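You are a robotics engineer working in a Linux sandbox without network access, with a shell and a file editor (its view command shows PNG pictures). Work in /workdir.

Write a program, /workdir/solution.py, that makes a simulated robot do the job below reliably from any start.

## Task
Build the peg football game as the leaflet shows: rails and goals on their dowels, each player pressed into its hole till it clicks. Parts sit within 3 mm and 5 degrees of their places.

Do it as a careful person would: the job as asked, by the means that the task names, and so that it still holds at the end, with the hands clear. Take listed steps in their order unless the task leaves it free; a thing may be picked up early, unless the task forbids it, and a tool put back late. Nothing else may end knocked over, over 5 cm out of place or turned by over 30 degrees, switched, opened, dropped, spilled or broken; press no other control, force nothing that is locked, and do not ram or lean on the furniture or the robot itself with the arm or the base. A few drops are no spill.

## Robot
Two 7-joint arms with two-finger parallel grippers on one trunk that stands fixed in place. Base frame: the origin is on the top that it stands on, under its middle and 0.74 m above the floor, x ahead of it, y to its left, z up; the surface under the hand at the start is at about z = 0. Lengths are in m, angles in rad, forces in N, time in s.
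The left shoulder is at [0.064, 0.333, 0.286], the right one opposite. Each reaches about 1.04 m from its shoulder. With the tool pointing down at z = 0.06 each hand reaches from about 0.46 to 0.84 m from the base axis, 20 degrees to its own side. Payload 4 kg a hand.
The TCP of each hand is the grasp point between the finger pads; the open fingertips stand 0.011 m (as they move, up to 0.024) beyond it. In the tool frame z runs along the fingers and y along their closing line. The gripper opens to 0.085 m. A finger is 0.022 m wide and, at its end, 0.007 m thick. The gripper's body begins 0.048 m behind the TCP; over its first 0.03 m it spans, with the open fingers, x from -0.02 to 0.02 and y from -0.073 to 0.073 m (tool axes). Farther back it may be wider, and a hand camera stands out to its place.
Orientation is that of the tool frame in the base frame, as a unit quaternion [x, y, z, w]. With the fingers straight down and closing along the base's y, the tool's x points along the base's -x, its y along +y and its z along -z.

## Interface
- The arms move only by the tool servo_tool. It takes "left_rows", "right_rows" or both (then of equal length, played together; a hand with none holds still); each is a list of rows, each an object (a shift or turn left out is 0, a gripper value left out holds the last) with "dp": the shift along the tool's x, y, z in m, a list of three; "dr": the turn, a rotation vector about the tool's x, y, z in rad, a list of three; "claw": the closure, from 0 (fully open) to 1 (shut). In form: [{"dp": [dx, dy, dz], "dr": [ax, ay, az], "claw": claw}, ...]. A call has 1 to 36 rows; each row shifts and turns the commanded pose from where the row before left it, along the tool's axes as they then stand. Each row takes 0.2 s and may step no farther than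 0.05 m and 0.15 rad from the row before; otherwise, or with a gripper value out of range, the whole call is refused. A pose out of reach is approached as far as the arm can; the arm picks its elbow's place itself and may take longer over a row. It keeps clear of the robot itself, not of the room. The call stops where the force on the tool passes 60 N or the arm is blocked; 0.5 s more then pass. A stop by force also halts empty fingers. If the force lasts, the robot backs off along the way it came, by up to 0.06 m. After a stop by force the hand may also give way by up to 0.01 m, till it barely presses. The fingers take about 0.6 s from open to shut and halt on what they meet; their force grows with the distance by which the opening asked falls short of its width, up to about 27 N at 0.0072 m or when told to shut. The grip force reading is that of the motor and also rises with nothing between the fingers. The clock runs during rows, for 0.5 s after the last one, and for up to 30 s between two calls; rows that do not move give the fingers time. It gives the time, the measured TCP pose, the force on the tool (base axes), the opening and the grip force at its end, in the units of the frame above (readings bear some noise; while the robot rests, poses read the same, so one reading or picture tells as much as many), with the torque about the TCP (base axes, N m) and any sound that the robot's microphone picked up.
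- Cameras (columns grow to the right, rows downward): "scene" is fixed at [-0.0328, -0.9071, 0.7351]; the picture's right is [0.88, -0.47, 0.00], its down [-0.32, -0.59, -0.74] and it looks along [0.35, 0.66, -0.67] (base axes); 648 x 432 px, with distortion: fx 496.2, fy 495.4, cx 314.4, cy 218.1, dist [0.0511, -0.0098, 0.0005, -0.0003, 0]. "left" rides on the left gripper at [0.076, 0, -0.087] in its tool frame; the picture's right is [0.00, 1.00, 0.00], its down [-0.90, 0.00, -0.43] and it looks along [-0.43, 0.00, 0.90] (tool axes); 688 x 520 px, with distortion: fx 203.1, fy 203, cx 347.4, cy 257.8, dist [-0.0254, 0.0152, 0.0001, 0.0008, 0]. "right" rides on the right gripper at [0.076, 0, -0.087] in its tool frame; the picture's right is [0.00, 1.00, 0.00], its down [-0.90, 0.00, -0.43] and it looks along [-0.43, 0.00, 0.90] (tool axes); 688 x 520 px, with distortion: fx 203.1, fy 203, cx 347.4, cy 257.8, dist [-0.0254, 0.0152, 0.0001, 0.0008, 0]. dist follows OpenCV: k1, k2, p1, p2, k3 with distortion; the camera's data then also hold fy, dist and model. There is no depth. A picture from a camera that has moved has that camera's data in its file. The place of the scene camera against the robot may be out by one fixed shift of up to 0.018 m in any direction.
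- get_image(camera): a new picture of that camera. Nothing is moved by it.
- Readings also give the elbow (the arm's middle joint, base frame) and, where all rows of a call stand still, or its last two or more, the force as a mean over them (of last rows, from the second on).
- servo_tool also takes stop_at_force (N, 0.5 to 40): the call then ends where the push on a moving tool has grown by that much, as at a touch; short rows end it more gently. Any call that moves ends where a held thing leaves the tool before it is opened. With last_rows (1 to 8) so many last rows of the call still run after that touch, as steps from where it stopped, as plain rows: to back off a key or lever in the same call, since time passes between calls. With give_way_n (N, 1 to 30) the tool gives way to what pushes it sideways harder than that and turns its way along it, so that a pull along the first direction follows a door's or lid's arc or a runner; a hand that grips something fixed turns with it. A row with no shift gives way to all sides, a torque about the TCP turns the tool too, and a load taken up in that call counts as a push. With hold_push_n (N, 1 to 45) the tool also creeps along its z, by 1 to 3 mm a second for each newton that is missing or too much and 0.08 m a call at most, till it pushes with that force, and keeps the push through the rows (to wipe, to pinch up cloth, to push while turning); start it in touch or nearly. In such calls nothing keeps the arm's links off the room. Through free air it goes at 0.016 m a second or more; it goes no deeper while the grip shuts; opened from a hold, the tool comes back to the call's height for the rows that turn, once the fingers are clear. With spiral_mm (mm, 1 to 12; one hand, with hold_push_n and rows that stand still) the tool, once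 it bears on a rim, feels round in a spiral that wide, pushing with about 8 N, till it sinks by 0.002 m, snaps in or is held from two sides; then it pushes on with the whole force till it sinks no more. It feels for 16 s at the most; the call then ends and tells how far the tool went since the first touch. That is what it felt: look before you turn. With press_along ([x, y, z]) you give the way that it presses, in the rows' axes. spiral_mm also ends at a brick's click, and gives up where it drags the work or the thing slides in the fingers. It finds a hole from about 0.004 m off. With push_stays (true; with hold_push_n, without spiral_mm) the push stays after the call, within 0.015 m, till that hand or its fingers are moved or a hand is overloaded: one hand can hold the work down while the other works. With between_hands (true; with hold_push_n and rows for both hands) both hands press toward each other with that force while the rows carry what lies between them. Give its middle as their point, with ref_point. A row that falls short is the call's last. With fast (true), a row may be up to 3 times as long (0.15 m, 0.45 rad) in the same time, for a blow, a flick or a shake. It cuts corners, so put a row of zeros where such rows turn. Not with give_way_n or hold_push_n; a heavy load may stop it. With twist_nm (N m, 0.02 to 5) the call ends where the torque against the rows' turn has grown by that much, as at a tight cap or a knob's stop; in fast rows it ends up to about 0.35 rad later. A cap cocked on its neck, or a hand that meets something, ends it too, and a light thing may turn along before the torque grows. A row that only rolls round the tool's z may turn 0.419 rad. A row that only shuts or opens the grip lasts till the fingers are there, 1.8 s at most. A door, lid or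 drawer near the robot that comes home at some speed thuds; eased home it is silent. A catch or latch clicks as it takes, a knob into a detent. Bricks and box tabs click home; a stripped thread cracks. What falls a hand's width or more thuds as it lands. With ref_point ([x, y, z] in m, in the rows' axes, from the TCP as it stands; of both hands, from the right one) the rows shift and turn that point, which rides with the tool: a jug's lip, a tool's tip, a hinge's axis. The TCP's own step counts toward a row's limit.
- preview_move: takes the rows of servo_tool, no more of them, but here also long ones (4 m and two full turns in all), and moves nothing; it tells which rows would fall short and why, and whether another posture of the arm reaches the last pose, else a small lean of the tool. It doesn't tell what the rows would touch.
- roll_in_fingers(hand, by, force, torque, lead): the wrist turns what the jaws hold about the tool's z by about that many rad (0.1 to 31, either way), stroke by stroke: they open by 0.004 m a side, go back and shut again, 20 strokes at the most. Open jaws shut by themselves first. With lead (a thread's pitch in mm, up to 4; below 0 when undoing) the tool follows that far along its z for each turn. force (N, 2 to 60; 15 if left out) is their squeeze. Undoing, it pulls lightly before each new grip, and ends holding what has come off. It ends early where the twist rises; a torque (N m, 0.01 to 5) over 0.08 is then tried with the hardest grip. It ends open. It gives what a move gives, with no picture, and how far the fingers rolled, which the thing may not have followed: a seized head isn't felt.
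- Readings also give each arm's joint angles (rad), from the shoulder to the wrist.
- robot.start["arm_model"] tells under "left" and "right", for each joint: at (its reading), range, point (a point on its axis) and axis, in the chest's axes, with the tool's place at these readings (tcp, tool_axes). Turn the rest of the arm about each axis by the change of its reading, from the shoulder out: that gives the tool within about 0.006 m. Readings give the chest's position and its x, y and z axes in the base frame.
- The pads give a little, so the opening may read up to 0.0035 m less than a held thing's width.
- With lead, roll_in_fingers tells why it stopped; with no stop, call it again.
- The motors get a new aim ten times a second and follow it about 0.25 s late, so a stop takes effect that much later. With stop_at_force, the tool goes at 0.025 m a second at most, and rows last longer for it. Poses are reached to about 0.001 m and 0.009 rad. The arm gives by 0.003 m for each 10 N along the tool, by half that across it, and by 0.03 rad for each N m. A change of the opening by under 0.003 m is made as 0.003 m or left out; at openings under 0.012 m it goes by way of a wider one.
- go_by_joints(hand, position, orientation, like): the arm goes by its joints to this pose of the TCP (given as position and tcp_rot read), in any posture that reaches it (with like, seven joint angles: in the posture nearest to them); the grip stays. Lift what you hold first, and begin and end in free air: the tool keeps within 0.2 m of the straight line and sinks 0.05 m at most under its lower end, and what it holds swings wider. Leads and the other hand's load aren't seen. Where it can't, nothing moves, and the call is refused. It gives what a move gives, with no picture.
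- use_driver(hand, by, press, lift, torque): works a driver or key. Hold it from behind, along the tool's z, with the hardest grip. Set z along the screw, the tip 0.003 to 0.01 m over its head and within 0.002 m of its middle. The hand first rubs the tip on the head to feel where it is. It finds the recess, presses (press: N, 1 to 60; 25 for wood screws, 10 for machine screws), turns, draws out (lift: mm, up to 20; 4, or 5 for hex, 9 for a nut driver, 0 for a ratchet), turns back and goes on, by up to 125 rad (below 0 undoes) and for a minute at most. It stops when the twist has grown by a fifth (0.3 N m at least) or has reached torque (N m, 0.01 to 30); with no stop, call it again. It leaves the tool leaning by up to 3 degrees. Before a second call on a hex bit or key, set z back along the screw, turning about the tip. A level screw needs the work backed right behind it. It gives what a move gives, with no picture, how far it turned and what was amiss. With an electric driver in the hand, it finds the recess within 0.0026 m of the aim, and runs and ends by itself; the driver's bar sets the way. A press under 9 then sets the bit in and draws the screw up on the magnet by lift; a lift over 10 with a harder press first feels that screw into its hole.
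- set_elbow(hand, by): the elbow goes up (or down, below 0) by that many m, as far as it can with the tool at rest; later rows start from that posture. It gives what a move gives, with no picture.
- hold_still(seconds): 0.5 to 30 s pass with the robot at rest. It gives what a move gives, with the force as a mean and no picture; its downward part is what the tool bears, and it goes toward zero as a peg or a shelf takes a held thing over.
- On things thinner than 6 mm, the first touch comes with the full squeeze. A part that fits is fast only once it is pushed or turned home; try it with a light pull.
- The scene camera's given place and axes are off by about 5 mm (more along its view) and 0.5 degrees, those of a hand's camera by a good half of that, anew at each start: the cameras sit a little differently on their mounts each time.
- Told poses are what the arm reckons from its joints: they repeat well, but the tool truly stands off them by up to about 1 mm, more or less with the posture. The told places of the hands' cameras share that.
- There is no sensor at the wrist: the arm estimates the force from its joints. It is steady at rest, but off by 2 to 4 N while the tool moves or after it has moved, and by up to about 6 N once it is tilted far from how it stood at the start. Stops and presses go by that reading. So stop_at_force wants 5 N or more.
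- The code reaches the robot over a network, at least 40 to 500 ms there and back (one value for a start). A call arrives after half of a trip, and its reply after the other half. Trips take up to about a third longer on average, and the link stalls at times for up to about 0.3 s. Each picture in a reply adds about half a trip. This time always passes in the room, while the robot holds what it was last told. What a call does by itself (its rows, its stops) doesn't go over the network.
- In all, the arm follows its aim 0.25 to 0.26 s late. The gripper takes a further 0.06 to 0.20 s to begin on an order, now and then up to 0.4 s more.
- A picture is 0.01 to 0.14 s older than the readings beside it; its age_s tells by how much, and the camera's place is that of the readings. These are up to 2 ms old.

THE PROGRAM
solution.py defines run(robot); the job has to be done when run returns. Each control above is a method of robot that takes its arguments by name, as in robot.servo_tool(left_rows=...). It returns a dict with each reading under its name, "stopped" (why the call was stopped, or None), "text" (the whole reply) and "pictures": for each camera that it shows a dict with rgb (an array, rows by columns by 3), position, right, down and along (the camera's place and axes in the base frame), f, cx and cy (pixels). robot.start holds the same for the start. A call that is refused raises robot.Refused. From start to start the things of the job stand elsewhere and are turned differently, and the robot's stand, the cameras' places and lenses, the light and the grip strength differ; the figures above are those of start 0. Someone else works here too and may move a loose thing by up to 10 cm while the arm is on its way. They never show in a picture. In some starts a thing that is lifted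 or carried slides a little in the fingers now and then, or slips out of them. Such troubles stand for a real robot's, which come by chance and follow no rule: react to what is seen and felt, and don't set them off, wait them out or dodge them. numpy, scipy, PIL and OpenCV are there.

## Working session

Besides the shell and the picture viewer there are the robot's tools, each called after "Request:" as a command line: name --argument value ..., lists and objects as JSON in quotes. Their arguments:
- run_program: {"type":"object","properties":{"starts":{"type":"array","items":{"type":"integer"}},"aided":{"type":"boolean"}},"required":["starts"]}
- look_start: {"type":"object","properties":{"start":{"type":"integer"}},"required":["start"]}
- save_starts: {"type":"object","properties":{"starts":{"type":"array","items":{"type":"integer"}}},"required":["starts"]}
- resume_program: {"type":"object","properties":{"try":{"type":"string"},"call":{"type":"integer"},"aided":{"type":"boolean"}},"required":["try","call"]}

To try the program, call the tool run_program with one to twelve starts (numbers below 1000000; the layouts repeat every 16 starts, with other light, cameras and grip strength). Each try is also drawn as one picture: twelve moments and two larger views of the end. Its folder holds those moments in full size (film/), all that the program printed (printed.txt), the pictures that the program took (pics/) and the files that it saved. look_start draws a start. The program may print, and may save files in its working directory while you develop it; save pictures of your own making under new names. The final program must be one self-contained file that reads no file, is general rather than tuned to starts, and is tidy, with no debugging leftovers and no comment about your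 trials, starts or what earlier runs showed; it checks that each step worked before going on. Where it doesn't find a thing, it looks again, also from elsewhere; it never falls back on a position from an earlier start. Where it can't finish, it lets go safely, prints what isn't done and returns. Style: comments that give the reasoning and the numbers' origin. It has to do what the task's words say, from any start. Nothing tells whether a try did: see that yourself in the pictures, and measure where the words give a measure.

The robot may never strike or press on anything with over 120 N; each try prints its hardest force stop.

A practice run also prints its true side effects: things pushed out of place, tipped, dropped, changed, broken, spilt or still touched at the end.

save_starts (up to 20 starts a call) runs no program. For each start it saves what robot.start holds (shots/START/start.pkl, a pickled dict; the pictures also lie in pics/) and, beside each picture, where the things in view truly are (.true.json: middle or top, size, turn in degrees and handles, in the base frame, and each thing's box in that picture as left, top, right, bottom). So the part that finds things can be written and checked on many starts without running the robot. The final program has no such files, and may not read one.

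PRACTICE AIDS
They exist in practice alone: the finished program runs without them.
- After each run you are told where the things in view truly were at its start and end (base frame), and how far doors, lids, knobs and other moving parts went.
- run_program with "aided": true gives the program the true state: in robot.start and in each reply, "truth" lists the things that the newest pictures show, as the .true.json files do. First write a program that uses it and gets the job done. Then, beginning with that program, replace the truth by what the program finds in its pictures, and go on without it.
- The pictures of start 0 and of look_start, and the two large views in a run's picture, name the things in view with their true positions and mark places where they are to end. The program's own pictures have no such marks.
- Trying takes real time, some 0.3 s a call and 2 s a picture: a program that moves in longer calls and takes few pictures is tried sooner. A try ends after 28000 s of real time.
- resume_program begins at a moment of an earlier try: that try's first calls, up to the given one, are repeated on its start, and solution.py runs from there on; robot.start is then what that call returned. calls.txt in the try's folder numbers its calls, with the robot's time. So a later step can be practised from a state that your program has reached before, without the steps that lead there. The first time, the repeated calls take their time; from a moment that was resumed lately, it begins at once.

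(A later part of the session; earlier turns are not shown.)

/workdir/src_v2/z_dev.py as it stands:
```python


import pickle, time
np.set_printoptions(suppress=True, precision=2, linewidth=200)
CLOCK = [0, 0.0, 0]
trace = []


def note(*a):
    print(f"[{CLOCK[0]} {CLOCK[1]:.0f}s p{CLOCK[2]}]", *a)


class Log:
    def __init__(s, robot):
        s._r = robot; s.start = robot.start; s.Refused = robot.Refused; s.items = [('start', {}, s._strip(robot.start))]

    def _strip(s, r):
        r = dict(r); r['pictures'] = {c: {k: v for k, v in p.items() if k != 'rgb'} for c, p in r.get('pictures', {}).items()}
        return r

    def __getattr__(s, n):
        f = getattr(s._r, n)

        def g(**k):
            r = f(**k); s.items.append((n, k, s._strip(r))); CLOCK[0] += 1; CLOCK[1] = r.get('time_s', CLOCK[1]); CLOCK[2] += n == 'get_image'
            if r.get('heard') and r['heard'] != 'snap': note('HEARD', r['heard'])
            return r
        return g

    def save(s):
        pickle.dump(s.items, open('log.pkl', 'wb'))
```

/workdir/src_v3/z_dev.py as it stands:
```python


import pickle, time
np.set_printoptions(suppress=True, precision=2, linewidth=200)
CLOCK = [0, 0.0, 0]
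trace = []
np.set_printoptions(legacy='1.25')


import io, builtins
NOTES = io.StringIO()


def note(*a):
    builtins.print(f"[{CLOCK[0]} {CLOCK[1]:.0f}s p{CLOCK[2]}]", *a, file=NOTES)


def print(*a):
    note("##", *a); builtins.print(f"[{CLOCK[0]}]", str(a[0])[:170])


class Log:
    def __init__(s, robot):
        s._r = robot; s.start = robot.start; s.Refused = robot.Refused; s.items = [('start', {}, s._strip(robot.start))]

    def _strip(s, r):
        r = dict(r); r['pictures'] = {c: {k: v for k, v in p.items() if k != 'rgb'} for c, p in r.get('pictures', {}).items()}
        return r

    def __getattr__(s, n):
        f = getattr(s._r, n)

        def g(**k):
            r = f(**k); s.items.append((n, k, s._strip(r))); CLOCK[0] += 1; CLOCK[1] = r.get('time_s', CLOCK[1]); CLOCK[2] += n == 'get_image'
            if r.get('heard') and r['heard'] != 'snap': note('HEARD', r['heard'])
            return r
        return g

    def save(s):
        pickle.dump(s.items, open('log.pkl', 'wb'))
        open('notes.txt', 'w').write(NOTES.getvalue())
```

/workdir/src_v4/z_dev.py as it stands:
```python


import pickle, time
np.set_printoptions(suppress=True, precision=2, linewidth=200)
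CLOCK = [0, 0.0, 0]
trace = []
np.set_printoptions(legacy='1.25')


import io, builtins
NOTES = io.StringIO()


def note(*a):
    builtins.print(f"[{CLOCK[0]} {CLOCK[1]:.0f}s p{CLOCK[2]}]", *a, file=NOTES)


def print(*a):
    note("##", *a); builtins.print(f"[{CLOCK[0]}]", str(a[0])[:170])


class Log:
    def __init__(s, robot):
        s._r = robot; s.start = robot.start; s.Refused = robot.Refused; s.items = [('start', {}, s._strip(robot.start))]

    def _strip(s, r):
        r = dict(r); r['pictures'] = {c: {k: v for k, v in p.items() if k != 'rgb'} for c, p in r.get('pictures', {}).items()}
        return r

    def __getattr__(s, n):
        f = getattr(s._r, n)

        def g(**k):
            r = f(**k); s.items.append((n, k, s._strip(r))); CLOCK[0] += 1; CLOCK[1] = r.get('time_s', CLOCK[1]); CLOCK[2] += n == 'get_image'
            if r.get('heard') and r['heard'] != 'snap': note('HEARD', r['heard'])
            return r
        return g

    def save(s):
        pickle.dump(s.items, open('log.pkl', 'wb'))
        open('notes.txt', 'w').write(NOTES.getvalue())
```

Request:
run_program --starts '[52,53,54,55,56,57,58,59,60,61,62,63]' --aided false

```text
start 52: the program ran to its end; ended at 675 s after 567 calls; force stops 0; side effects: none; picture: runs/018_start52/film.png
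truly, at the start (base frame, m): football board middle [0.339, -0.199, 0.016], turned -87.0 degrees; long side rail middle [0.33, 0.182, 0.014], turned 0.0 degrees; short end rail middle [0.33, 0.085, 0.014], turned 0.0 degrees; goal middle [0.377, -0.51, 0.024], turned 0.0 degrees; long side rail middle [0.33, 0.134, 0.014], turned 0.0 degrees; short end rail middle [0.33, 0.033, 0.014], turned 0.0 degrees; goal middle [0.437, -0.51, 0.024], turned 0.0 degrees; red player middle [0.315, -0.588, 0.026], turned -90.0 degrees; red player middle [0.26, -0.588, 0.026], turned -90.0 degrees; red player middle [0.205, -0.536, 0.026], turned -90.0 degrees; red player middle [0.315, -0.536, 0.026], turned -90.0 degrees; red player middle [0.205, -0.432, 0.026], turned -90.0 degrees; red player middle [0.205, -0.484, 0.026], turned -90.0 degrees; blue player middle [0.26, -0.432, 0.026], turned -90.0 degrees; blue player middle [0.26, -0.536, 0.026], turned -90.0 degrees; blue player middle [0.315, -0.484, 0.026], turned -90.0 degrees
truly, at the end (base frame, m): football board middle [0.338, -0.199, 0.016], turned -87.0 degrees; long side rail middle [0.441, -0.192, 0.031], turned 93.0 degrees; short end rail middle [0.347, -0.356, 0.031], turned 3.0 degrees; goal middle [0.33, -0.061, 0.041], turned 93.0 degrees; long side rail middle [0.235, -0.205, 0.031], turned 93.0 degrees; short end rail middle [0.33, -0.041, 0.031], turned 3.0 degrees; goal middle [0.345, -0.336, 0.041], turned -87.0 degrees; red player middle [0.332, -0.094, 0.033], turned 4.0 degrees; red player middle [0.336, -0.154, 0.033], turned -12.0 degrees; red player middle [0.28, -0.137, 0.033], turned 18.0 degrees; red player middle [0.389, -0.131, 0.033], turned -12.0 degrees; red player middle [0.397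, -0.26, 0.033], turned 4.0 degrees; red player middle [0.284, -0.222, 0.033], turned -27.0 degrees; blue player middle [0.392, -0.176, 0.033], turned -11.0 degrees; blue player middle [0.34, -0.243, 0.033], turned -27.0 degrees; blue player middle [0.344, -0.303, 0.033], turned -56.0 degrees
[376] the goal at (137.5, 0) mm on the board: the goal is not where it was
[567] The game is built.

start 53: the program ran to its end; ended at 716 s after 582 calls; force stops 0; side effects: none; picture: runs/018_start53/film.png
truly, at the start (base frame, m): football board middle [0.295, -0.162, 0.016], turned -176.0 degrees; long side rail middle [0.325, 0.179, 0.014], turned -2.0 degrees; short end rail middle [0.322, 0.083, 0.014], turned -2.0 degrees; goal middle [0.377, -0.497, 0.024], turned -1.0 degrees; long side rail middle [0.323, 0.131, 0.014], turned -2.0 degrees; short end rail middle [0.32, 0.03, 0.014], turned -2.0 degrees; goal middle [0.437, -0.497, 0.024], turned -1.0 degrees; red player middle [0.314, -0.574, 0.026], turned -91.0 degrees; red player middle [0.259, -0.574, 0.026], turned -91.0 degrees; red player middle [0.205, -0.521, 0.026], turned -91.0 degrees; red player middle [0.315, -0.522, 0.026], turned -91.0 degrees; red player middle [0.206, -0.417, 0.026], turned -91.0 degrees; red player middle [0.205, -0.469, 0.026], turned -91.0 degrees; blue player middle [0.261, -0.418, 0.026], turned -91.0 degrees; blue player middle [0.26, -0.522, 0.026], turned -91.0 degrees; blue player middle [0.315, -0.47, 0.026], turned -91.0 degrees
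truly, at the end (base frame, m): football board middle [0.294, -0.161, 0.016], turned -176.0 degrees; long side rail middle [0.301, -0.264, 0.031], turned 4.0 degrees; short end rail middle [0.137, -0.171, 0.031], turned 94.0 degrees; goal middle [0.432, -0.152, 0.041], turned 4.0 degrees; long side rail middle [0.287, -0.058, 0.031], turned 3.0 degrees; short end rail middle [0.452, -0.151, 0.031], turned 94.0 degrees; goal middle [0.157, -0.169, 0.041], turned -177.0 degrees; red player middle [0.399, -0.154, 0.032], turned -30.0 degrees; red player middle [0.363, -0.212, 0.033], turned -27.0 degrees; red player middle [0.356, -0.102, 0.033], turned 3.0 degrees; red player middle [0.339, -0.158, 0.033], turned -26.0 degrees; red player middle [0.233, -0.22, 0.033], turned -26.0 degrees; red player middle [0.271, -0.107, 0.033], turned -20.0 degrees; blue player middle [0.311, -0.105, 0.033], turned -11.0 degrees; blue player middle [0.249, -0.164, 0.034], turned -13.0 degrees; blue player middle [0.226, -0.11, 0.034], turned -12.0 degrees
[582] The game is built.

start 54: the program ran to its end; ended at 800 s after 579 calls; force stops 0; side effects: none; picture: runs/018_start54/film.png
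truly, at the start (base frame, m): football board middle [0.325, -0.203, 0.016], turned -89.0 degrees; long side rail middle [0.297, 0.184, 0.014], turned 4.0 degrees; short end rail middle [0.304, 0.088, 0.014], turned 4.0 degrees; goal middle [0.376, -0.505, 0.024], turned -2.0 degrees; long side rail middle [0.301, 0.136, 0.014], turned 4.0 degrees; short end rail middle [0.308, 0.036, 0.014], turned 4.0 degrees; goal middle [0.436, -0.507, 0.024], turned -2.0 degrees; red player middle [0.311, -0.58, 0.026], turned -92.0 degrees; red player middle [0.256, -0.578, 0.026], turned -92.0 degrees; red player middle [0.203, -0.524, 0.026], turned -92.0 degrees; red player middle [0.313, -0.528, 0.026], turned -92.0 degrees; red player middle [0.206, -0.42, 0.026], turned -92.0 degrees; red player middle [0.205, -0.472, 0.026], turned -92.0 degrees; blue player middle [0.261, -0.422, 0.026], turned -92.0 degrees; blue player middle [0.258, -0.526, 0.026], turned -92.0 degrees; blue player middle [0.314, -0.476, 0.026], turned -92.0 degrees
truly, at the end (base frame, m): football board middle [0.324, -0.204, 0.016], turned -88.0 degrees; long side rail middle [0.427, -0.201, 0.031], turned 92.0 degrees; short end rail middle [0.329, -0.362, 0.031], turned 1.0 degrees; goal middle [0.32, -0.066, 0.041], turned 92.0 degrees; long side rail middle [0.222, -0.207, 0.031], turned 92.0 degrees; short end rail middle [0.319, -0.046, 0.031], turned 2.0 degrees; goal middle [0.328, -0.341, 0.041], turned -88.0 degrees; red player middle [0.321, -0.099, 0.033], turned 0.0 degrees; red player middle [0.323, -0.159, 0.034], turned -15.0 degrees; red player middle [0.267, -0.14, 0.033], turned 15.0 degrees; red player middle [0.377, -0.137, 0.033], turned -15.0 degrees; red player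 middle [0.381, -0.267, 0.033], turned 16.0 degrees; red player middle [0.27, -0.225, 0.033], turned -17.0 degrees; blue player middle [0.269, -0.185, 0.033], turned -15.0 degrees; blue player middle [0.271, -0.27, 0.033], turned -45.0 degrees; blue player middle [0.327, -0.309, 0.033], turned -60.0 degrees
[466] the side rail at (0, -103) mm on the board: the side rail is not where it was
[579] The game is built.

start 55: the program ran to its end; ended at 738 s after 623 calls; force stops 0; side effects: none; picture: runs/018_start55/film.png
truly, at the start (base frame, m): football board middle [0.287, -0.199, 0.016], turned 77.0 degrees; long side rail middle [0.33, 0.182, 0.014], turned 0.0 degrees; short end rail middle [0.33, 0.085, 0.014], turned 0.0 degrees; goal middle [0.377, -0.51, 0.024], turned 0.0 degrees; long side rail middle [0.33, 0.134, 0.014], turned 0.0 degrees; short end rail middle [0.33, 0.033, 0.014], turned 0.0 degrees; goal middle [0.437, -0.51, 0.024], turned 0.0 degrees; red player middle [0.315, -0.588, 0.026], turned -90.0 degrees; red player middle [0.26, -0.588, 0.026], turned -90.0 degrees; red player middle [0.205, -0.536, 0.026], turned -90.0 degrees; red player middle [0.315, -0.536, 0.026], turned -90.0 degrees; red player middle [0.205, -0.432, 0.026], turned -90.0 degrees; red player middle [0.205, -0.484, 0.026], turned -90.0 degrees; blue player middle [0.26, -0.432, 0.026], turned -90.0 degrees; blue player middle [0.26, -0.536, 0.026], turned -90.0 degrees; blue player middle [0.315, -0.484, 0.026], turned -90.0 degrees
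truly, at the end (base frame, m): football board middle [0.287, -0.199, 0.016], turned 77.0 degrees; long side rail middle [0.187, -0.176, 0.031], turned 77.0 degrees; short end rail middle [0.251, -0.353, 0.031], turned -13.0 degrees; goal middle [0.318, -0.065, 0.041], turned 77.0 degrees; long side rail middle [0.387, -0.223, 0.031], turned 77.0 degrees; short end rail middle [0.322, -0.045, 0.031], turned -13.0 degrees; goal middle [0.256, -0.333, 0.041], turned -103.0 degrees; red player middle [0.263, -0.301, 0.033], turned -43.0 degrees; red player middle [0.345, -0.192, 0.033], turned -12.0 degrees; red player middle [0.277, -0.243, 0.033], turned -13.0 degrees; red player middle [0.326, -0.275, 0.034], turned -28.0 degrees; red player middle [0.248, -0.123, 0.033], turned -12.0 degrees; red player middle [0.219, -0.25, 0.034], turned -13.0 degrees; blue player middle [0.336, -0.231, 0.033], turned -26.0 degrees; blue player middle [0.297, -0.155, 0.033], turned -13.0 degrees; blue player middle [0.31, -0.097, 0.032], turned -13.0 degrees
[406] the goal at (-137.5, 0) mm on the board: the goal faces the other way
[458] the end rail at (-158, 0) mm on the board: the end rail is not where it was
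[623] The game is built.

start 56: the program ran to its end; ended at 853 s after 608 calls; force stops 0; side effects: none; picture: runs/018_start56/film.png
truly, at the start (base frame, m): football board middle [0.297, -0.198, 0.016], turned -85.0 degrees; long side rail middle [0.324, 0.179, 0.014], turned 1.0 degrees; short end rail middle [0.326, 0.082, 0.014], turned 1.0 degrees; goal middle [0.377, -0.51, 0.024], turned 0.0 degrees; long side rail middle [0.325, 0.131, 0.014], turned 1.0 degrees; short end rail middle [0.327, 0.03, 0.014], turned 1.0 degrees; goal middle [0.437, -0.51, 0.024], turned 0.0 degrees; red player middle [0.315, -0.588, 0.026], turned -90.0 degrees; red player middle [0.26, -0.588, 0.026], turned -90.0 degrees; red player middle [0.205, -0.536, 0.026], turned -90.0 degrees; red player middle [0.315, -0.536, 0.026], turned -90.0 degrees; red player middle [0.205, -0.432, 0.026], turned -90.0 degrees; red player middle [0.205, -0.484, 0.026], turned -90.0 degrees; blue player middle [0.26, -0.432, 0.026], turned -90.0 degrees; blue player middle [0.26, -0.536, 0.026], turned -90.0 degrees; blue player middle [0.315, -0.484, 0.026], turned -90.0 degrees
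truly, at the end (base frame, m): football board middle [0.297, -0.198, 0.016], turned -85.0 degrees; long side rail middle [0.399, -0.19, 0.031], turned 95.0 degrees; short end rail middle [0.311, -0.355, 0.031], turned 5.0 degrees; goal middle [0.285, -0.061, 0.041], turned 95.0 degrees; long side rail middle [0.194, -0.207, 0.031], turned 95.0 degrees; short end rail middle [0.283, -0.041, 0.031], turned 5.0 degrees; goal middle [0.309, -0.335, 0.041], turned -85.0 degrees; red player middle [0.288, -0.093, 0.033], turned 5.0 degrees; red player middle [0.293, -0.153, 0.033], turned -9.0 degrees; red player middle [0.346, -0.129, 0.033], turned -9.0 degrees; red player middle [0.357, -0.258, 0.033], turned -40.0 degrees; red player middle [0.244, -0.223, 0.033], turned -91.0 degrees; blue player middle [0.306, -0.303, 0.033], turned -48.0 degrees; blue player middle [0.248, -0.268, 0.033], turned -55.0 degrees; blue player middle [0.35, -0.173, 0.033], turned 4.0 degrees; blue player middle [0.353, -0.213, 0.033], turned -10.0 degrees
[140] the red player at (20, -55) mm on the board: the right hand was stopped: stopped in row 12 (right hand): the held thing left the tool; the commanded pose is now the measu
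[608] The game is built.

start 57: the program ran to its end; ended at 794 s after 589 calls; force stops 0; side effects: none; picture: runs/018_start57/film.png
truly, at the start (base frame, m): football board middle [0.282, -0.153, 0.016], turned 172.0 degrees; long side rail middle [0.33, 0.182, 0.014], turned 0.0 degrees; short end rail middle [0.372, 0.085, 0.014], turned -1.0 degrees; goal middle [0.377, -0.51, 0.024], turned 0.0 degrees; long side rail middle [0.33, 0.134, 0.014], turned 0.0 degrees; short end rail middle [0.33, 0.033, 0.014], turned 0.0 degrees; goal middle [0.437, -0.51, 0.024], turned 0.0 degrees; red player middle [0.315, -0.588, 0.026], turned -90.0 degrees; red player middle [0.26, -0.588, 0.026], turned -90.0 degrees; red player middle [0.205, -0.536, 0.026], turned -90.0 degrees; red player middle [0.315, -0.536, 0.026], turned -90.0 degrees; red player middle [0.205, -0.432, 0.026], turned -90.0 degrees; red player middle [0.205, -0.484, 0.026], turned -90.0 degrees; blue player middle [0.26, -0.432, 0.026], turned -90.0 degrees; blue player middle [0.26, -0.536, 0.026], turned -90.0 degrees; blue player middle [0.315, -0.484, 0.026], turned -90.0 degrees
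truly, at the end (base frame, m): football board middle [0.282, -0.152, 0.016], turned 172.0 degrees; long side rail middle [0.267, -0.254, 0.031], turned -8.0 degrees; short end rail middle [0.438, -0.176, 0.031], turned 81.0 degrees; goal middle [0.419, -0.172, 0.041], turned -8.0 degrees; long side rail middle [0.298, -0.051, 0.031], turned -8.0 degrees; short end rail middle [0.126, -0.129, 0.031], turned 81.0 degrees; goal middle [0.146, -0.132, 0.041], turned 171.0 degrees; red player middle [0.386, -0.168, 0.033], turned -23.0 degrees; red player middle [0.327, -0.159, 0.033], turned 7.0 degrees; red player middle [0.355, -0.108, 0.033], turned 6.0 degrees; red player middle [0.338, -0.216, 0.033], turned -24.0 degrees; red player middle [0.21, -0.197, 0.033], turned -23.0 degrees; red player middle [0.271, -0.095, 0.032], turned 7.0 degrees; blue player middle [0.31, -0.101, 0.033], turned -24.0 degrees; blue player middle [0.238, -0.146, 0.033], turned 5.0 degrees; blue player middle [0.226, -0.089, 0.032], turned -23.0 degrees
[492] the side rail at (0, -103) mm on the board: the side rail is not where it was
[589] The game is built.

start 58: the program ran to its end; ended at 722 s after 558 calls; force stops 0; side effects: none; picture: runs/018_start58/film.png
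truly, at the start (base frame, m): football board middle [0.256, 0.038, 0.016], turned -2.0 degrees; long side rail middle [0.305, 0.47, 0.014], turned -4.0 degrees; short end rail middle [0.298, 0.373, 0.014], turned -4.0 degrees; goal middle [0.377, -0.21, 0.024], turned 0.0 degrees; long side rail middle [0.301, 0.422, 0.014], turned -4.0 degrees; short end rail middle [0.294, 0.321, 0.014], turned -4.0 degrees; goal middle [0.437, -0.21, 0.024], turned 0.0 degrees; red player middle [0.315, -0.288, 0.026], turned -90.0 degrees; red player middle [0.26, -0.288, 0.026], turned -90.0 degrees; red player middle [0.205, -0.236, 0.026], turned -90.0 degrees; red player middle [0.315, -0.236, 0.026], turned -90.0 degrees; red player middle [0.205, -0.132, 0.026], turned -90.0 degrees; red player middle [0.205, -0.184, 0.026], turned -90.0 degrees; blue player middle [0.26, -0.132, 0.026], turned -90.0 degrees; blue player middle [0.26, -0.236, 0.026], turned -90.0 degrees; blue player middle [0.315, -0.184, 0.026], turned -90.0 degrees
truly, at the end (base frame, m): football board middle [0.256, 0.038, 0.016], turned -3.0 degrees; long side rail middle [0.252, -0.065, 0.031], turned -2.0 degrees; short end rail middle [0.414, 0.031, 0.031], turned -92.0 degrees; goal middle [0.118, 0.044, 0.041], turned 177.0 degrees; long side rail middle [0.26, 0.141, 0.031], turned -2.0 degrees; short end rail middle [0.098, 0.044, 0.031], turned -92.0 degrees; goal middle [0.394, 0.032, 0.041], turned -3.0 degrees; red player middle [0.193, 0.096, 0.033], turned -31.0 degrees; red player middle [0.274, -0.018, 0.033], turned -47.0 degrees; red player middle [0.323, 0.09, 0.033], turned -63.0 degrees; red player middle [0.151, 0.042, 0.033], turned -32.0 degrees; red player middle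 [0.211, 0.04, 0.033], turned -63.0 degrees; red player middle [0.189, -0.014, 0.034], turned -63.0 degrees; blue player middle [0.301, 0.036, 0.033], turned -76.0 degrees; blue player middle [0.239, 0.094, 0.033], turned -78.0 degrees; blue player middle [0.361, 0.033, 0.034], turned -63.0 degrees
[558] The game is built.

start 59: the program ran to its end; ended at 882 s after 639 calls; force stops 0; side effects: none; picture: runs/018_start59/film.png
truly, at the start (base frame, m): football board middle [0.261, 0.076, 0.016], turned -179.0 degrees; long side rail middle [0.296, 0.488, 0.014], turned 0.0 degrees; short end rail middle [0.296, 0.392, 0.014], turned 0.0 degrees; goal middle [0.377, -0.21, 0.024], turned 0.0 degrees; long side rail middle [0.296, 0.44, 0.014], turned 0.0 degrees; short end rail middle [0.296, 0.339, 0.014], turned 0.0 degrees; goal middle [0.437, -0.21, 0.024], turned 0.0 degrees; red player middle [0.315, -0.288, 0.026], turned -90.0 degrees; red player middle [0.26, -0.288, 0.026], turned -90.0 degrees; red player middle [0.205, -0.236, 0.026], turned -90.0 degrees; red player middle [0.315, -0.236, 0.026], turned -90.0 degrees; red player middle [0.205, -0.132, 0.026], turned -90.0 degrees; red player middle [0.205, -0.184, 0.026], turned -90.0 degrees; blue player middle [0.26, -0.132, 0.026], turned -90.0 degrees; blue player middle [0.26, -0.236, 0.026], turned -90.0 degrees; blue player middle [0.315, -0.184, 0.026], turned -90.0 degrees
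truly, at the end (base frame, m): football board middle [0.26, 0.076, 0.016], turned -179.0 degrees; long side rail middle [0.263, -0.027, 0.031], turned 1.0 degrees; short end rail middle [0.418, 0.079, 0.031], turned 92.0 degrees; goal middle [0.398, 0.08, 0.041], turned 1.0 degrees; long side rail middle [0.257, 0.179, 0.031], turned 1.0 degrees; short end rail middle [0.102, 0.072, 0.031], turned -88.0 degrees; goal middle [0.122, 0.072, 0.041], turned -179.0 degrees; red player middle [0.305, 0.077, 0.033], turned -44.0 degrees; red player middle [0.239, 0.131, 0.033], turned -43.0 degrees; red player middle [0.197, 0.02, 0.033], turned -59.0 degrees; red player middle [0.365, 0.078, 0.033], turned -56.0 degrees; red player middle [0.326, 0.023, 0.034], turned -102.0 degrees; red player middle [0.324, 0.133, 0.033], turned -74.0 degrees; blue player middle [0.215, 0.075, 0.033], turned -73.0 degrees; blue player middle [0.282, 0.022, 0.034], turned -76.0 degrees; blue player middle [0.155, 0.074, 0.033], turned -46.0 degrees
[639] The game is built.

start 60: the program ran to its end; ended at 762 s after 562 calls; force stops 0; side effects: none; picture: runs/018_start60/film.png
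truly, at the start (base frame, m): football board middle [0.333, -0.191, 0.016], turned -85.0 degrees; long side rail middle [0.33, 0.182, 0.014], turned 0.0 degrees; short end rail middle [0.33, 0.085, 0.014], turned 0.0 degrees; goal middle [0.377, -0.51, 0.024], turned 0.0 degrees; long side rail middle [0.33, 0.134, 0.014], turned 0.0 degrees; short end rail middle [0.33, 0.033, 0.014], turned 0.0 degrees; goal middle [0.437, -0.51, 0.024], turned 0.0 degrees; red player middle [0.315, -0.588, 0.026], turned -90.0 degrees; red player middle [0.26, -0.588, 0.026], turned -90.0 degrees; red player middle [0.205, -0.536, 0.026], turned -90.0 degrees; red player middle [0.315, -0.536, 0.026], turned -90.0 degrees; red player middle [0.205, -0.432, 0.026], turned -90.0 degrees; red player middle [0.205, -0.484, 0.026], turned -90.0 degrees; blue player middle [0.26, -0.432, 0.026], turned -90.0 degrees; blue player middle [0.26, -0.536, 0.026], turned -90.0 degrees; blue player middle [0.315, -0.484, 0.026], turned -90.0 degrees
truly, at the end (base frame, m): football board middle [0.332, -0.191, 0.016], turned -85.0 degrees; long side rail middle [0.435, -0.183, 0.031], turned 95.0 degrees; short end rail middle [0.345, -0.349, 0.031], turned 5.0 degrees; goal middle [0.321, -0.053, 0.041], turned 94.0 degrees; long side rail middle [0.23, -0.2, 0.031], turned 94.0 degrees; short end rail middle [0.32, -0.033, 0.031], turned 5.0 degrees; goal middle [0.344, -0.328, 0.041], turned -85.0 degrees; red player middle [0.324, -0.086, 0.033], turned 21.0 degrees; red player middle [0.329, -0.146, 0.034], turned -10.0 degrees; red player middle [0.393, -0.251, 0.033], turned -26.0 degrees; red player middle [0.382, -0.122, 0.033], turned -11.0 degrees; red player middle [0.279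, -0.215, 0.033], turned -25.0 degrees; red player middle [0.272, -0.13, 0.033], turned 26.0 degrees; blue player middle [0.276, -0.175, 0.033], turned -11.0 degrees; blue player middle [0.283, -0.26, 0.033], turned -43.0 degrees; blue player middle [0.336, -0.236, 0.033], turned -41.0 degrees
[115] the red player at (-65, -55) mm on the board: the red player next to it is not where it was
[484] the side rail at (0, -103) mm on the board: the side rail is not where it was
[562] The game is built.

start 61: the program ran to its end; ended at 758 s after 546 calls; force stops 0; side effects: none; picture: runs/018_start61/film.png
truly, at the start (base frame, m): football board middle [0.288, -0.194, 0.016], turned -92.0 degrees; long side rail middle [0.33, 0.182, 0.014], turned 0.0 degrees; short end rail middle [0.33, 0.085, 0.014], turned 0.0 degrees; goal middle [0.377, -0.502, 0.024], turned 1.0 degrees; long side rail middle [0.33, 0.134, 0.014], turned 0.0 degrees; short end rail middle [0.33, 0.033, 0.014], turned 0.0 degrees; goal middle [0.437, -0.5, 0.024], turned 1.0 degrees; red player middle [0.317, -0.581, 0.026], turned -89.0 degrees; red player middle [0.262, -0.583, 0.026], turned -89.0 degrees; red player middle [0.206, -0.532, 0.026], turned -89.0 degrees; red player middle [0.316, -0.529, 0.026], turned -89.0 degrees; red player middle [0.203, -0.428, 0.026], turned -89.0 degrees; red player middle [0.204, -0.48, 0.026], turned -89.0 degrees; blue player middle [0.258, -0.427, 0.026], turned -89.0 degrees; blue player middle [0.261, -0.531, 0.026], turned -89.0 degrees; blue player middle [0.314, -0.477, 0.026], turned -89.0 degrees
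truly, at the end (base frame, m): football board middle [0.287, -0.194, 0.016], turned -92.0 degrees; long side rail middle [0.389, -0.196, 0.031], turned 88.0 degrees; short end rail middle [0.282, -0.352, 0.031], turned -1.0 degrees; goal middle [0.29, -0.056, 0.041], turned 88.0 degrees; long side rail middle [0.184, -0.191, 0.031], turned 89.0 degrees; short end rail middle [0.29, -0.036, 0.031], turned -1.0 degrees; goal middle [0.283, -0.332, 0.041], turned -92.0 degrees; red player middle [0.289, -0.089, 0.033], turned 0.0 degrees; red player middle [0.343, -0.13, 0.034], turned -14.0 degrees; red player middle [0.288, -0.149, 0.034], turned 0.0 degrees; red player middle [0.34, -0.26, 0.033], turned -45.0 degrees; red player middle [0.231, -0.212, 0.033], turned -15.0 degrees; blue player middle [0.232, -0.173, 0.033], turned -15.0 degrees; blue player middle [0.284, -0.299, 0.033], turned -30.0 degrees; blue player middle [0.23, -0.257, 0.033], turned -15.0 degrees; blue player middle [0.342, -0.175, 0.033], turned -14.0 degrees
[546] The game is built.

start 62: the program ran to its end; ended at 898 s after 673 calls; force stops 0; side effects: none; picture: runs/018_start62/film.png
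truly, at the start (base frame, m): football board middle [0.313, -0.191, 0.016], turned -89.0 degrees; long side rail middle [0.326, 0.179, 0.014], turned 0.0 degrees; short end rail middle [0.326, 0.082, 0.014], turned 0.0 degrees; goal middle [0.377, -0.51, 0.024], turned 0.0 degrees; long side rail middle [0.326, 0.131, 0.014], turned 0.0 degrees; short end rail middle [0.325, 0.03, 0.014], turned 0.0 degrees; goal middle [0.437, -0.51, 0.024], turned 0.0 degrees; red player middle [0.315, -0.588, 0.026], turned -90.0 degrees; red player middle [0.26, -0.588, 0.026], turned -90.0 degrees; red player middle [0.205, -0.536, 0.026], turned -90.0 degrees; red player middle [0.315, -0.536, 0.026], turned -90.0 degrees; red player middle [0.205, -0.432, 0.026], turned -90.0 degrees; red player middle [0.205, -0.484, 0.026], turned -90.0 degrees; blue player middle [0.26, -0.432, 0.026], turned -90.0 degrees; blue player middle [0.26, -0.536, 0.026], turned -90.0 degrees; blue player middle [0.315, -0.484, 0.026], turned -90.0 degrees
truly, at the end (base frame, m): football board middle [0.313, -0.191, 0.016], turned -89.0 degrees; long side rail middle [0.416, -0.189, 0.031], turned 91.0 degrees; short end rail middle [0.315, -0.349, 0.031], turned 1.0 degrees; goal middle [0.31, -0.053, 0.041], turned 91.0 degrees; long side rail middle [0.21, -0.193, 0.031], turned 91.0 degrees; short end rail middle [0.31, -0.033, 0.031], turned 1.0 degrees; goal middle [0.314, -0.329, 0.041], turned -89.0 degrees; red player middle [0.311, -0.086, 0.032], turned -1.0 degrees; red player middle [0.312, -0.146, 0.033], turned 0.0 degrees; red player middle [0.257, -0.127, 0.033], turned 15.0 degrees; red player middle [0.367, -0.125, 0.033], turned -13.0 degrees; red player middle [0.369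, -0.255, 0.033], turned -44.0 degrees; red player middle [0.258, -0.212, 0.033], turned -15.0 degrees; blue player middle [0.257, -0.172, 0.033], turned -13.0 degrees; blue player middle [0.259, -0.257, 0.033], turned -44.0 degrees; blue player middle [0.313, -0.236, 0.033], turned -44.0 degrees
[673] The game is built.

start 63: the program ran to its end; ended at 743 s after 576 calls; force stops 0; side effects: none; picture: runs/018_start63/film.png
truly, at the start (base frame, m): football board middle [0.288, -0.208, 0.016], turned -83.0 degrees; long side rail middle [0.318, 0.18, 0.014], turned 0.0 degrees; short end rail middle [0.318, 0.084, 0.014], turned 0.0 degrees; goal middle [0.377, -0.51, 0.024], turned 0.0 degrees; long side rail middle [0.318, 0.132, 0.014], turned 0.0 degrees; short end rail middle [0.318, 0.031, 0.014], turned 0.0 degrees; goal middle [0.437, -0.51, 0.024], turned 0.0 degrees; red player middle [0.315, -0.588, 0.026], turned -90.0 degrees; red player middle [0.26, -0.588, 0.026], turned -90.0 degrees; red player middle [0.205, -0.536, 0.026], turned -90.0 degrees; red player middle [0.315, -0.536, 0.026], turned -90.0 degrees; red player middle [0.205, -0.432, 0.026], turned -90.0 degrees; red player middle [0.205, -0.484, 0.026], turned -90.0 degrees; blue player middle [0.26, -0.432, 0.026], turned -90.0 degrees; blue player middle [0.26, -0.536, 0.026], turned -90.0 degrees; blue player middle [0.315, -0.484, 0.026], turned -90.0 degrees
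truly, at the end (base frame, m): football board middle [0.288, -0.208, 0.016], turned -83.0 degrees; long side rail middle [0.391, -0.195, 0.031], turned 97.0 degrees; short end rail middle [0.308, -0.365, 0.031], turned 7.0 degrees; goal middle [0.271, -0.071, 0.041], turned 97.0 degrees; long side rail middle [0.186, -0.221, 0.031], turned 97.0 degrees; short end rail middle [0.269, -0.051, 0.031], turned 7.0 degrees; goal middle [0.303, -0.33, 0.041], turned -83.0 degrees; red player middle [0.275, -0.104, 0.033], turned 7.0 degrees; red player middle [0.283, -0.163, 0.033], turned -9.0 degrees; red player middle [0.226, -0.15, 0.033], turned 22.0 degrees; red player middle [0.335, -0.137, 0.033], turned -8.0 degrees; red player middle [0.351, -0.266, 0.033], turned -49.0 degrees; red player middle [0.236, -0.235, 0.033], turned -23.0 degrees; blue player middle [0.231, -0.195, 0.033], turned -8.0 degrees; blue player middle [0.242, -0.279, 0.033], turned -38.0 degrees; blue player middle [0.294, -0.253, 0.033], turned -36.0 degrees
[576] The game is built.
```

```bash
cd /workdir && cp -r src src_v6 && cp -r runs/018_* keep/ && for s in 52 54 55 56 57 60; do echo "== $s"; grep -n -B3 -A6 '##' runs/018_start$s/notes.txt | grep -E 'confirm|##|found|fallen|forgot|neighbour|DROP|tray' | sed 's/  */ /g; s/ mm on the board//' | cut -c1-150; done; for s in $(seq 52 63); do echo $s spirals $(grep -c 'after spiral' runs/018_start$s/notes.txt) BAD $(grep -c BAD runs/018_start$s/notes.txt) press-noclick $(grep -c 'press .*False' runs/018_start$s/notes.txt) seat $(grep -c '] seat' runs/018_start$s/notes.txt) stage1 $(grep -c 'stage 1' runs/018_start$s/notes.txt) heard $(grep HEARD runs/018_start$s/notes.txt | sed 's/.*HEARD//' | sort | uniq -c | tr '\n' ' '); done
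```

```text
== 52
143-[374 443s p76] confirm [0.18 0.09 0. ] 0.93 138
144-[376 445s p77] confirm [-3.16 -1.45 -0. ] 0.19 136
145:[376 445s p77] ## the goal at (137.5, 0): the goal is not where it was
146-[382 453s p79] found goal [ 362.49 -479.35 4.36] -10 0
148-[386 456s p80] confirm [ 0.22 -0.28 0. ] 0.98 120
149-[388 457s p81] confirm [ 0.05 -0.22 0. ] 0.89 133
== 54
180-[464 640s p97] confirm [0.5 0.34 0. ] 1.0 105
181-[466 641s p98] confirm [-2.28 -9.22 0. ] 0.26 105
182:[466 641s p98] ## the side rail at (0, -103): the side rail is not where it was
183-[472 649s p100] found side rail [295.8 105.56 4.13] 4 0
185-[476 658s p101] confirm [-0.46 0.59 0. ] 1.0 106
186-[478 660s p102] confirm [-1.11 -0.55 0. ] 0.94 112
== 55
148-[402 459s p75] confirm [-0.98 0.15 -0. ] 0.84 138
149-[404 461s p76] confirm [0.27 0.12 0. ] 0.74 132
150-[406 462s p77] confirm [-0.27 0.04 -0. ] 0.81 136
151:[406 462s p77] ## the goal at (-137.5, 0): the goal faces the other way
153-[410 469s p78] confirm [ 0.15 -0.75 0. ] 0.99 118
154-[412 470s p79] confirm [-0.33 -0.01 -0. ] 0.85 132
173-[456 535s p88] confirm [ 0.21 -0.25 0. ] 1.0 116
174-[458 536s p89] confirm [-2.34 -1.06 0. ] 0.7 63
175:[458 536s p89] ## the end rail at (-158, 0): the end rail is not where it was
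176-[464 542s p91] found end rail [360.82 31.51 4.73] 0 0
178-[468 551s p92] confirm [ 0.21 -0.08 -0. ] 1.0 114
179-[470 552s p93] confirm [-0.55 0. 0. ] 1.0 63
== 56
66:[140 210s p33] ## the red player at (20, -55): the right hand was stopped: stopped in row 12 (right hand): the held thing left the tool; the comman
67-[140 210s p33] DROPPED red player [ 260.1 -249.4 125. ]
68-[150 223s p36] fallen? red player 0.92 201 [ 283.29 -273.46 29.46] -5 90
69-[150 223s p36] tray orange [ 324. -507.] [212. 300.] 90.0
70-[150 223s p36] tray teal [315. 24.] [133. 342.] 75.3
== 57
190-[490 660s p95] confirm [ 0.3 0.13 -0. ] 1.0 104
191-[492 663s p96] confirm [-8. -5.05 0. ] 0.32 90
192:[492 663s p96] ## the side rail at (0, -103): the side rail is not where it was
193-[498 670s p98] found side rail [336.01 93.98 4.85] -180 0
195-[502 678s p99] confirm [ 0.12 -0.04 0. ] 1.0 104
196-[504 681s p100] confirm [-0. -0.18 0. ] 1.0 88
== 60
53-[113 170s p30] confirm [0.42 0.03 0. ] 0.75 67
54-[115 172s p31] confirm [ 0.71 -0.73 -0. ] 0.91 67
55-[115 172s p31] neighbour red player 0.34 44
56:[115 172s p31] ## the red player at (-65, -55): the red player next to it is not where it was
57-[121 178s p33] found red player [ 204.37 -483.61 15.79] 0 0
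59-[125 182s p34] confirm [-0.15 -0.16 0. ] 0.9 67
60-[127 184s p35] confirm [ 0.87 -0.14 -0. ] 0.93 67
189-[482 644s p101] confirm [ 5.92 -0.18 0. ] 0.97 103
190-[484 647s p102] confirm [-7.15 -9.57 0. ] 0.61 103
191:[484 647s p102] ## the side rail at (0, -103): the side rail is not where it was
192-[490 654s p104] found side rail [324.47 104.38 4.87] 179 0
194-[494 663s p105] confirm [ 0.12 -0.39 0. ] 1.0 105
195-[496 665s p106] confirm [0.41 0.21 0. ] 1.0 106
52 spirals 0 BAD 0 press-noclick 0 seat 0 stage1 21 heard
53 spirals 1 BAD 0 press-noclick 0 seat 0 stage1 24 heard
54 spirals 2 BAD 0 press-noclick 0 seat 0 stage1 23 heard
55 spirals 1 BAD 0 press-noclick 3 seat 3 stage1 23 heard
56 spirals 0 BAD 0 press-noclick 0 seat 0 stage1 21 heard
57 spirals 1 BAD 0 press-noclick 2 seat 2 stage1 21 heard
58 spirals 0 BAD 0 press-noclick 0 seat 0 stage1 21 heard
59 spirals 0 BAD 0 press-noclick 2 seat 2 stage1 23 heard
60 spirals 0 BAD 0 press-noclick 0 seat 0 stage1 18 heard
61 spirals 0 BAD 0 press-noclick 0 seat 0 stage1 19 heard
62 spirals 2 BAD 1 press-noclick 5 seat 5 stage1 26 heard
63 spirals 1 BAD 0 press-noclick 0 seat 0 stage1 23 heard
```

View /workdir/runs/018_start56/film.png

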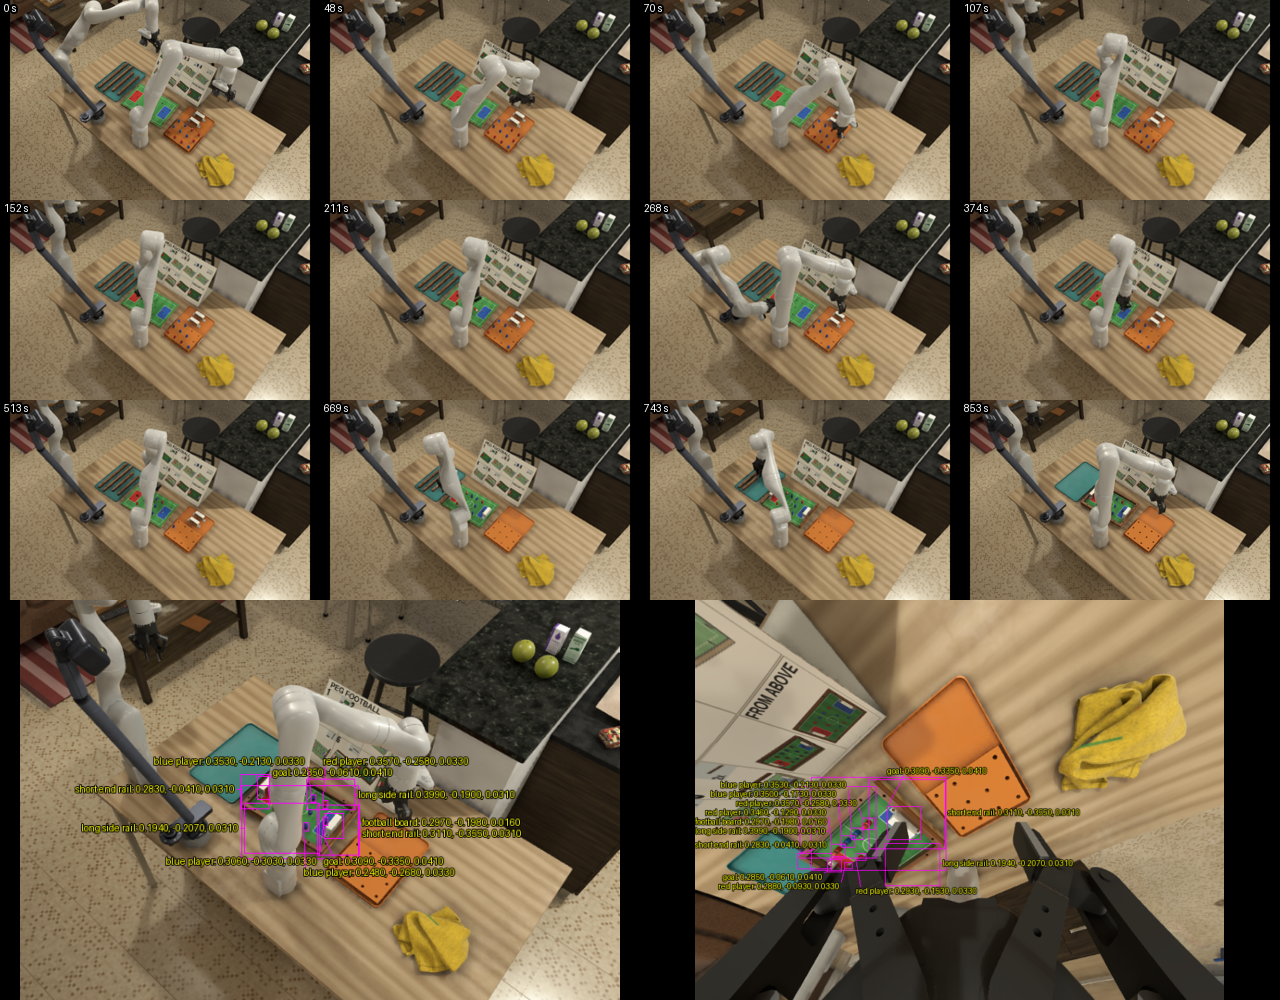

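```bash
cd /workdir && ls && wc -l src/*.py && cat build.py && cat src/z_dev.py
```

```text
ba1.py
ba2.py
ba3.py
base.py
build.py
cache
cam.py
cases.py
col.py
e1.py
e2.py
e3.py
e4.py
ed.py
ev.py
exp.py
ff.py
g1.py
keep
kin.py
lg.py
log.py
nts.py
oor.py
pics
pl.py
pm.py
pp.py
rp.py
runs
shots
slip.py
solution.py
src
src_v2
src_v3
src_v4
src_v5
src_v6
st.py
start0
t1.py
t10.py
t11.py
t12.py
t13.py
t14.py
t15.py
t16.py
t2.py
t3.py
t4.py
t5.py
t6.py
t7.py
t8.py
t9.py
t_find.py
t_kin.py
t_plan.py
tr.py
truth.py
v
x1.py
x10.py
x11.py
x12.py
x13.py
x14.py
x2.py
x3.py
x4.py
x5.py
x6.py
x7.py
x8.py
x9.py
   158 src/a_head.py
   226 src/b_view.py
   188 src/c_shapes.py
   232 src/d_find.py
   234 src/e_arm.py
   132 src/f_plan.py
   313 src/g_scene.py
   659 src/h_job.py
    81 src/z_dev.py
  2223 total
import glob,sys
final='final' in sys.argv
out=''
for f in sorted(glob.glob('src/*.py')):
    if final and 'z_dev' in f: continue
    for l in open(f):
        if final and l.rstrip().endswith('#DEV'): continue
        out+=l
drops=[a[6:] for a in sys.argv if a.startswith('drops=')]
out=out.replace('__DROPS__',drops[0] if drops else '[]')
open('solution.py','w').write(out); compile(out,'solution.py','exec'); print(len(out.splitlines()),'lines')


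import pickle, time
np.set_printoptions(suppress=True, precision=2, linewidth=200)
CLOCK = [0, 0.0, 0]
trace = []
SNAPS = []
np.set_printoptions(legacy='1.25')


import io, builtins
NOTES = io.StringIO()


def note(*a):
    builtins.print(f"[{CLOCK[0]} {CLOCK[1]:.0f}s p{CLOCK[2]}]", *a, file=NOTES)


def print(*a):
    note("##", *a); builtins.print(f"[{CLOCK[0]}]", str(a[0])[:170])


class Log:
    def __init__(s, robot):
        s._r = robot; s.start = robot.start; s.Refused = robot.Refused; s.items = [('start', {}, s._strip(robot.start))]

    def _strip(s, r):
        r = dict(r); r['pictures'] = {c: {k: v for k, v in p.items() if k != 'rgb'} for c, p in r.get('pictures', {}).items()}
        return r

    def __getattr__(s, n):
        f = getattr(s._r, n)

        def g(**k):
            r = f(**k); s.items.append((n, k, s._strip(r))); CLOCK[0] += 1; CLOCK[1] = r.get('time_s', CLOCK[1]); CLOCK[2] += n == 'get_image'
            if r.get('heard') and r['heard'] != 'snap': note('HEARD', r['heard'])
            return r
        return g

    def save(s):
        pickle.dump(s.items, open('log.pkl', 'wb'))
        pickle.dump(SNAPS, open('snaps.pkl', 'wb'))
        open('notes.txt', 'w').write(NOTES.getvalue())


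DROPS = __DROPS__


def hook(b):
    if not DROPS: return
    rng = np.random.default_rng(int(abs(b.robot.start['pictures']['scene']['f']) * 1000) % 100000)
    P = b.scene.places; todo = [P[int(rng.choice(c))] for c in DROPS]; put = b.put

    def dropping(place, seat):
        if place not in todo: return put(place, seat)
        todo.remove(place); arm, part = b.arm, b.load
        end = shifted(b.scene.board @ seat @ inv(part.held), 0.02 * UP)
        way = arm.route(arm.aim, end, arm.roll)[0]; u = rng.random(); wide = min(FULL_GAP, part.grip.width + 0.02)
        if u < 0.15: way = [arm.raised(arm.aim, rng.uniform(0.07, 0.125))]
        elif u < 0.9: way = way[:max(2, int(len(way) * rng.uniform(0.1, 0.95)))]
        else: way = way[:-1] + [shifted(end, rng.uniform(0, 0.06) * UP)]
        if len(way) > 3 and u < 0.9:
            arm.go(way[:-3]); rows = rows_between(arm.aim, way[-3:]); rows[1]['claw'] = float(1 - wide / FULL_GAP)
            arm.read(b.robot.servo_tool(**{arm.name + '_rows': rows})); arm.aim = way[-1]
        else:
            arm.go(way); arm.set_gap(wide)
        arm.go([arm.raised(arm.aim, 0.125)]); arm.set_gap(0)
        raise Trouble("PRACTICE DROP")

    def build():
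        for step in b.scene.steps:
            for place in step:
                for _ in range(ATTEMPTS):
                    if not place.done: b.attempt(place.name, b.fill, place)
        return False
    b.put, b.build = dropping, build


def snapshot(sc, views, shapes):
    SNAPS.append(dict(p=CLOCK[2], n=len(views), call=CLOCK[0], shapes=[s.name for s in shapes], board=sc.board, filled=[p.filled for p in sc.places],
                      loose=[(p.shape.name, p.T, p.stray, p.faced) for p in sc.loose], homes=[(s.name, T) for s, T in sc.homes], trays=dict(sc.trays), tried=list(sc.tried)))
```

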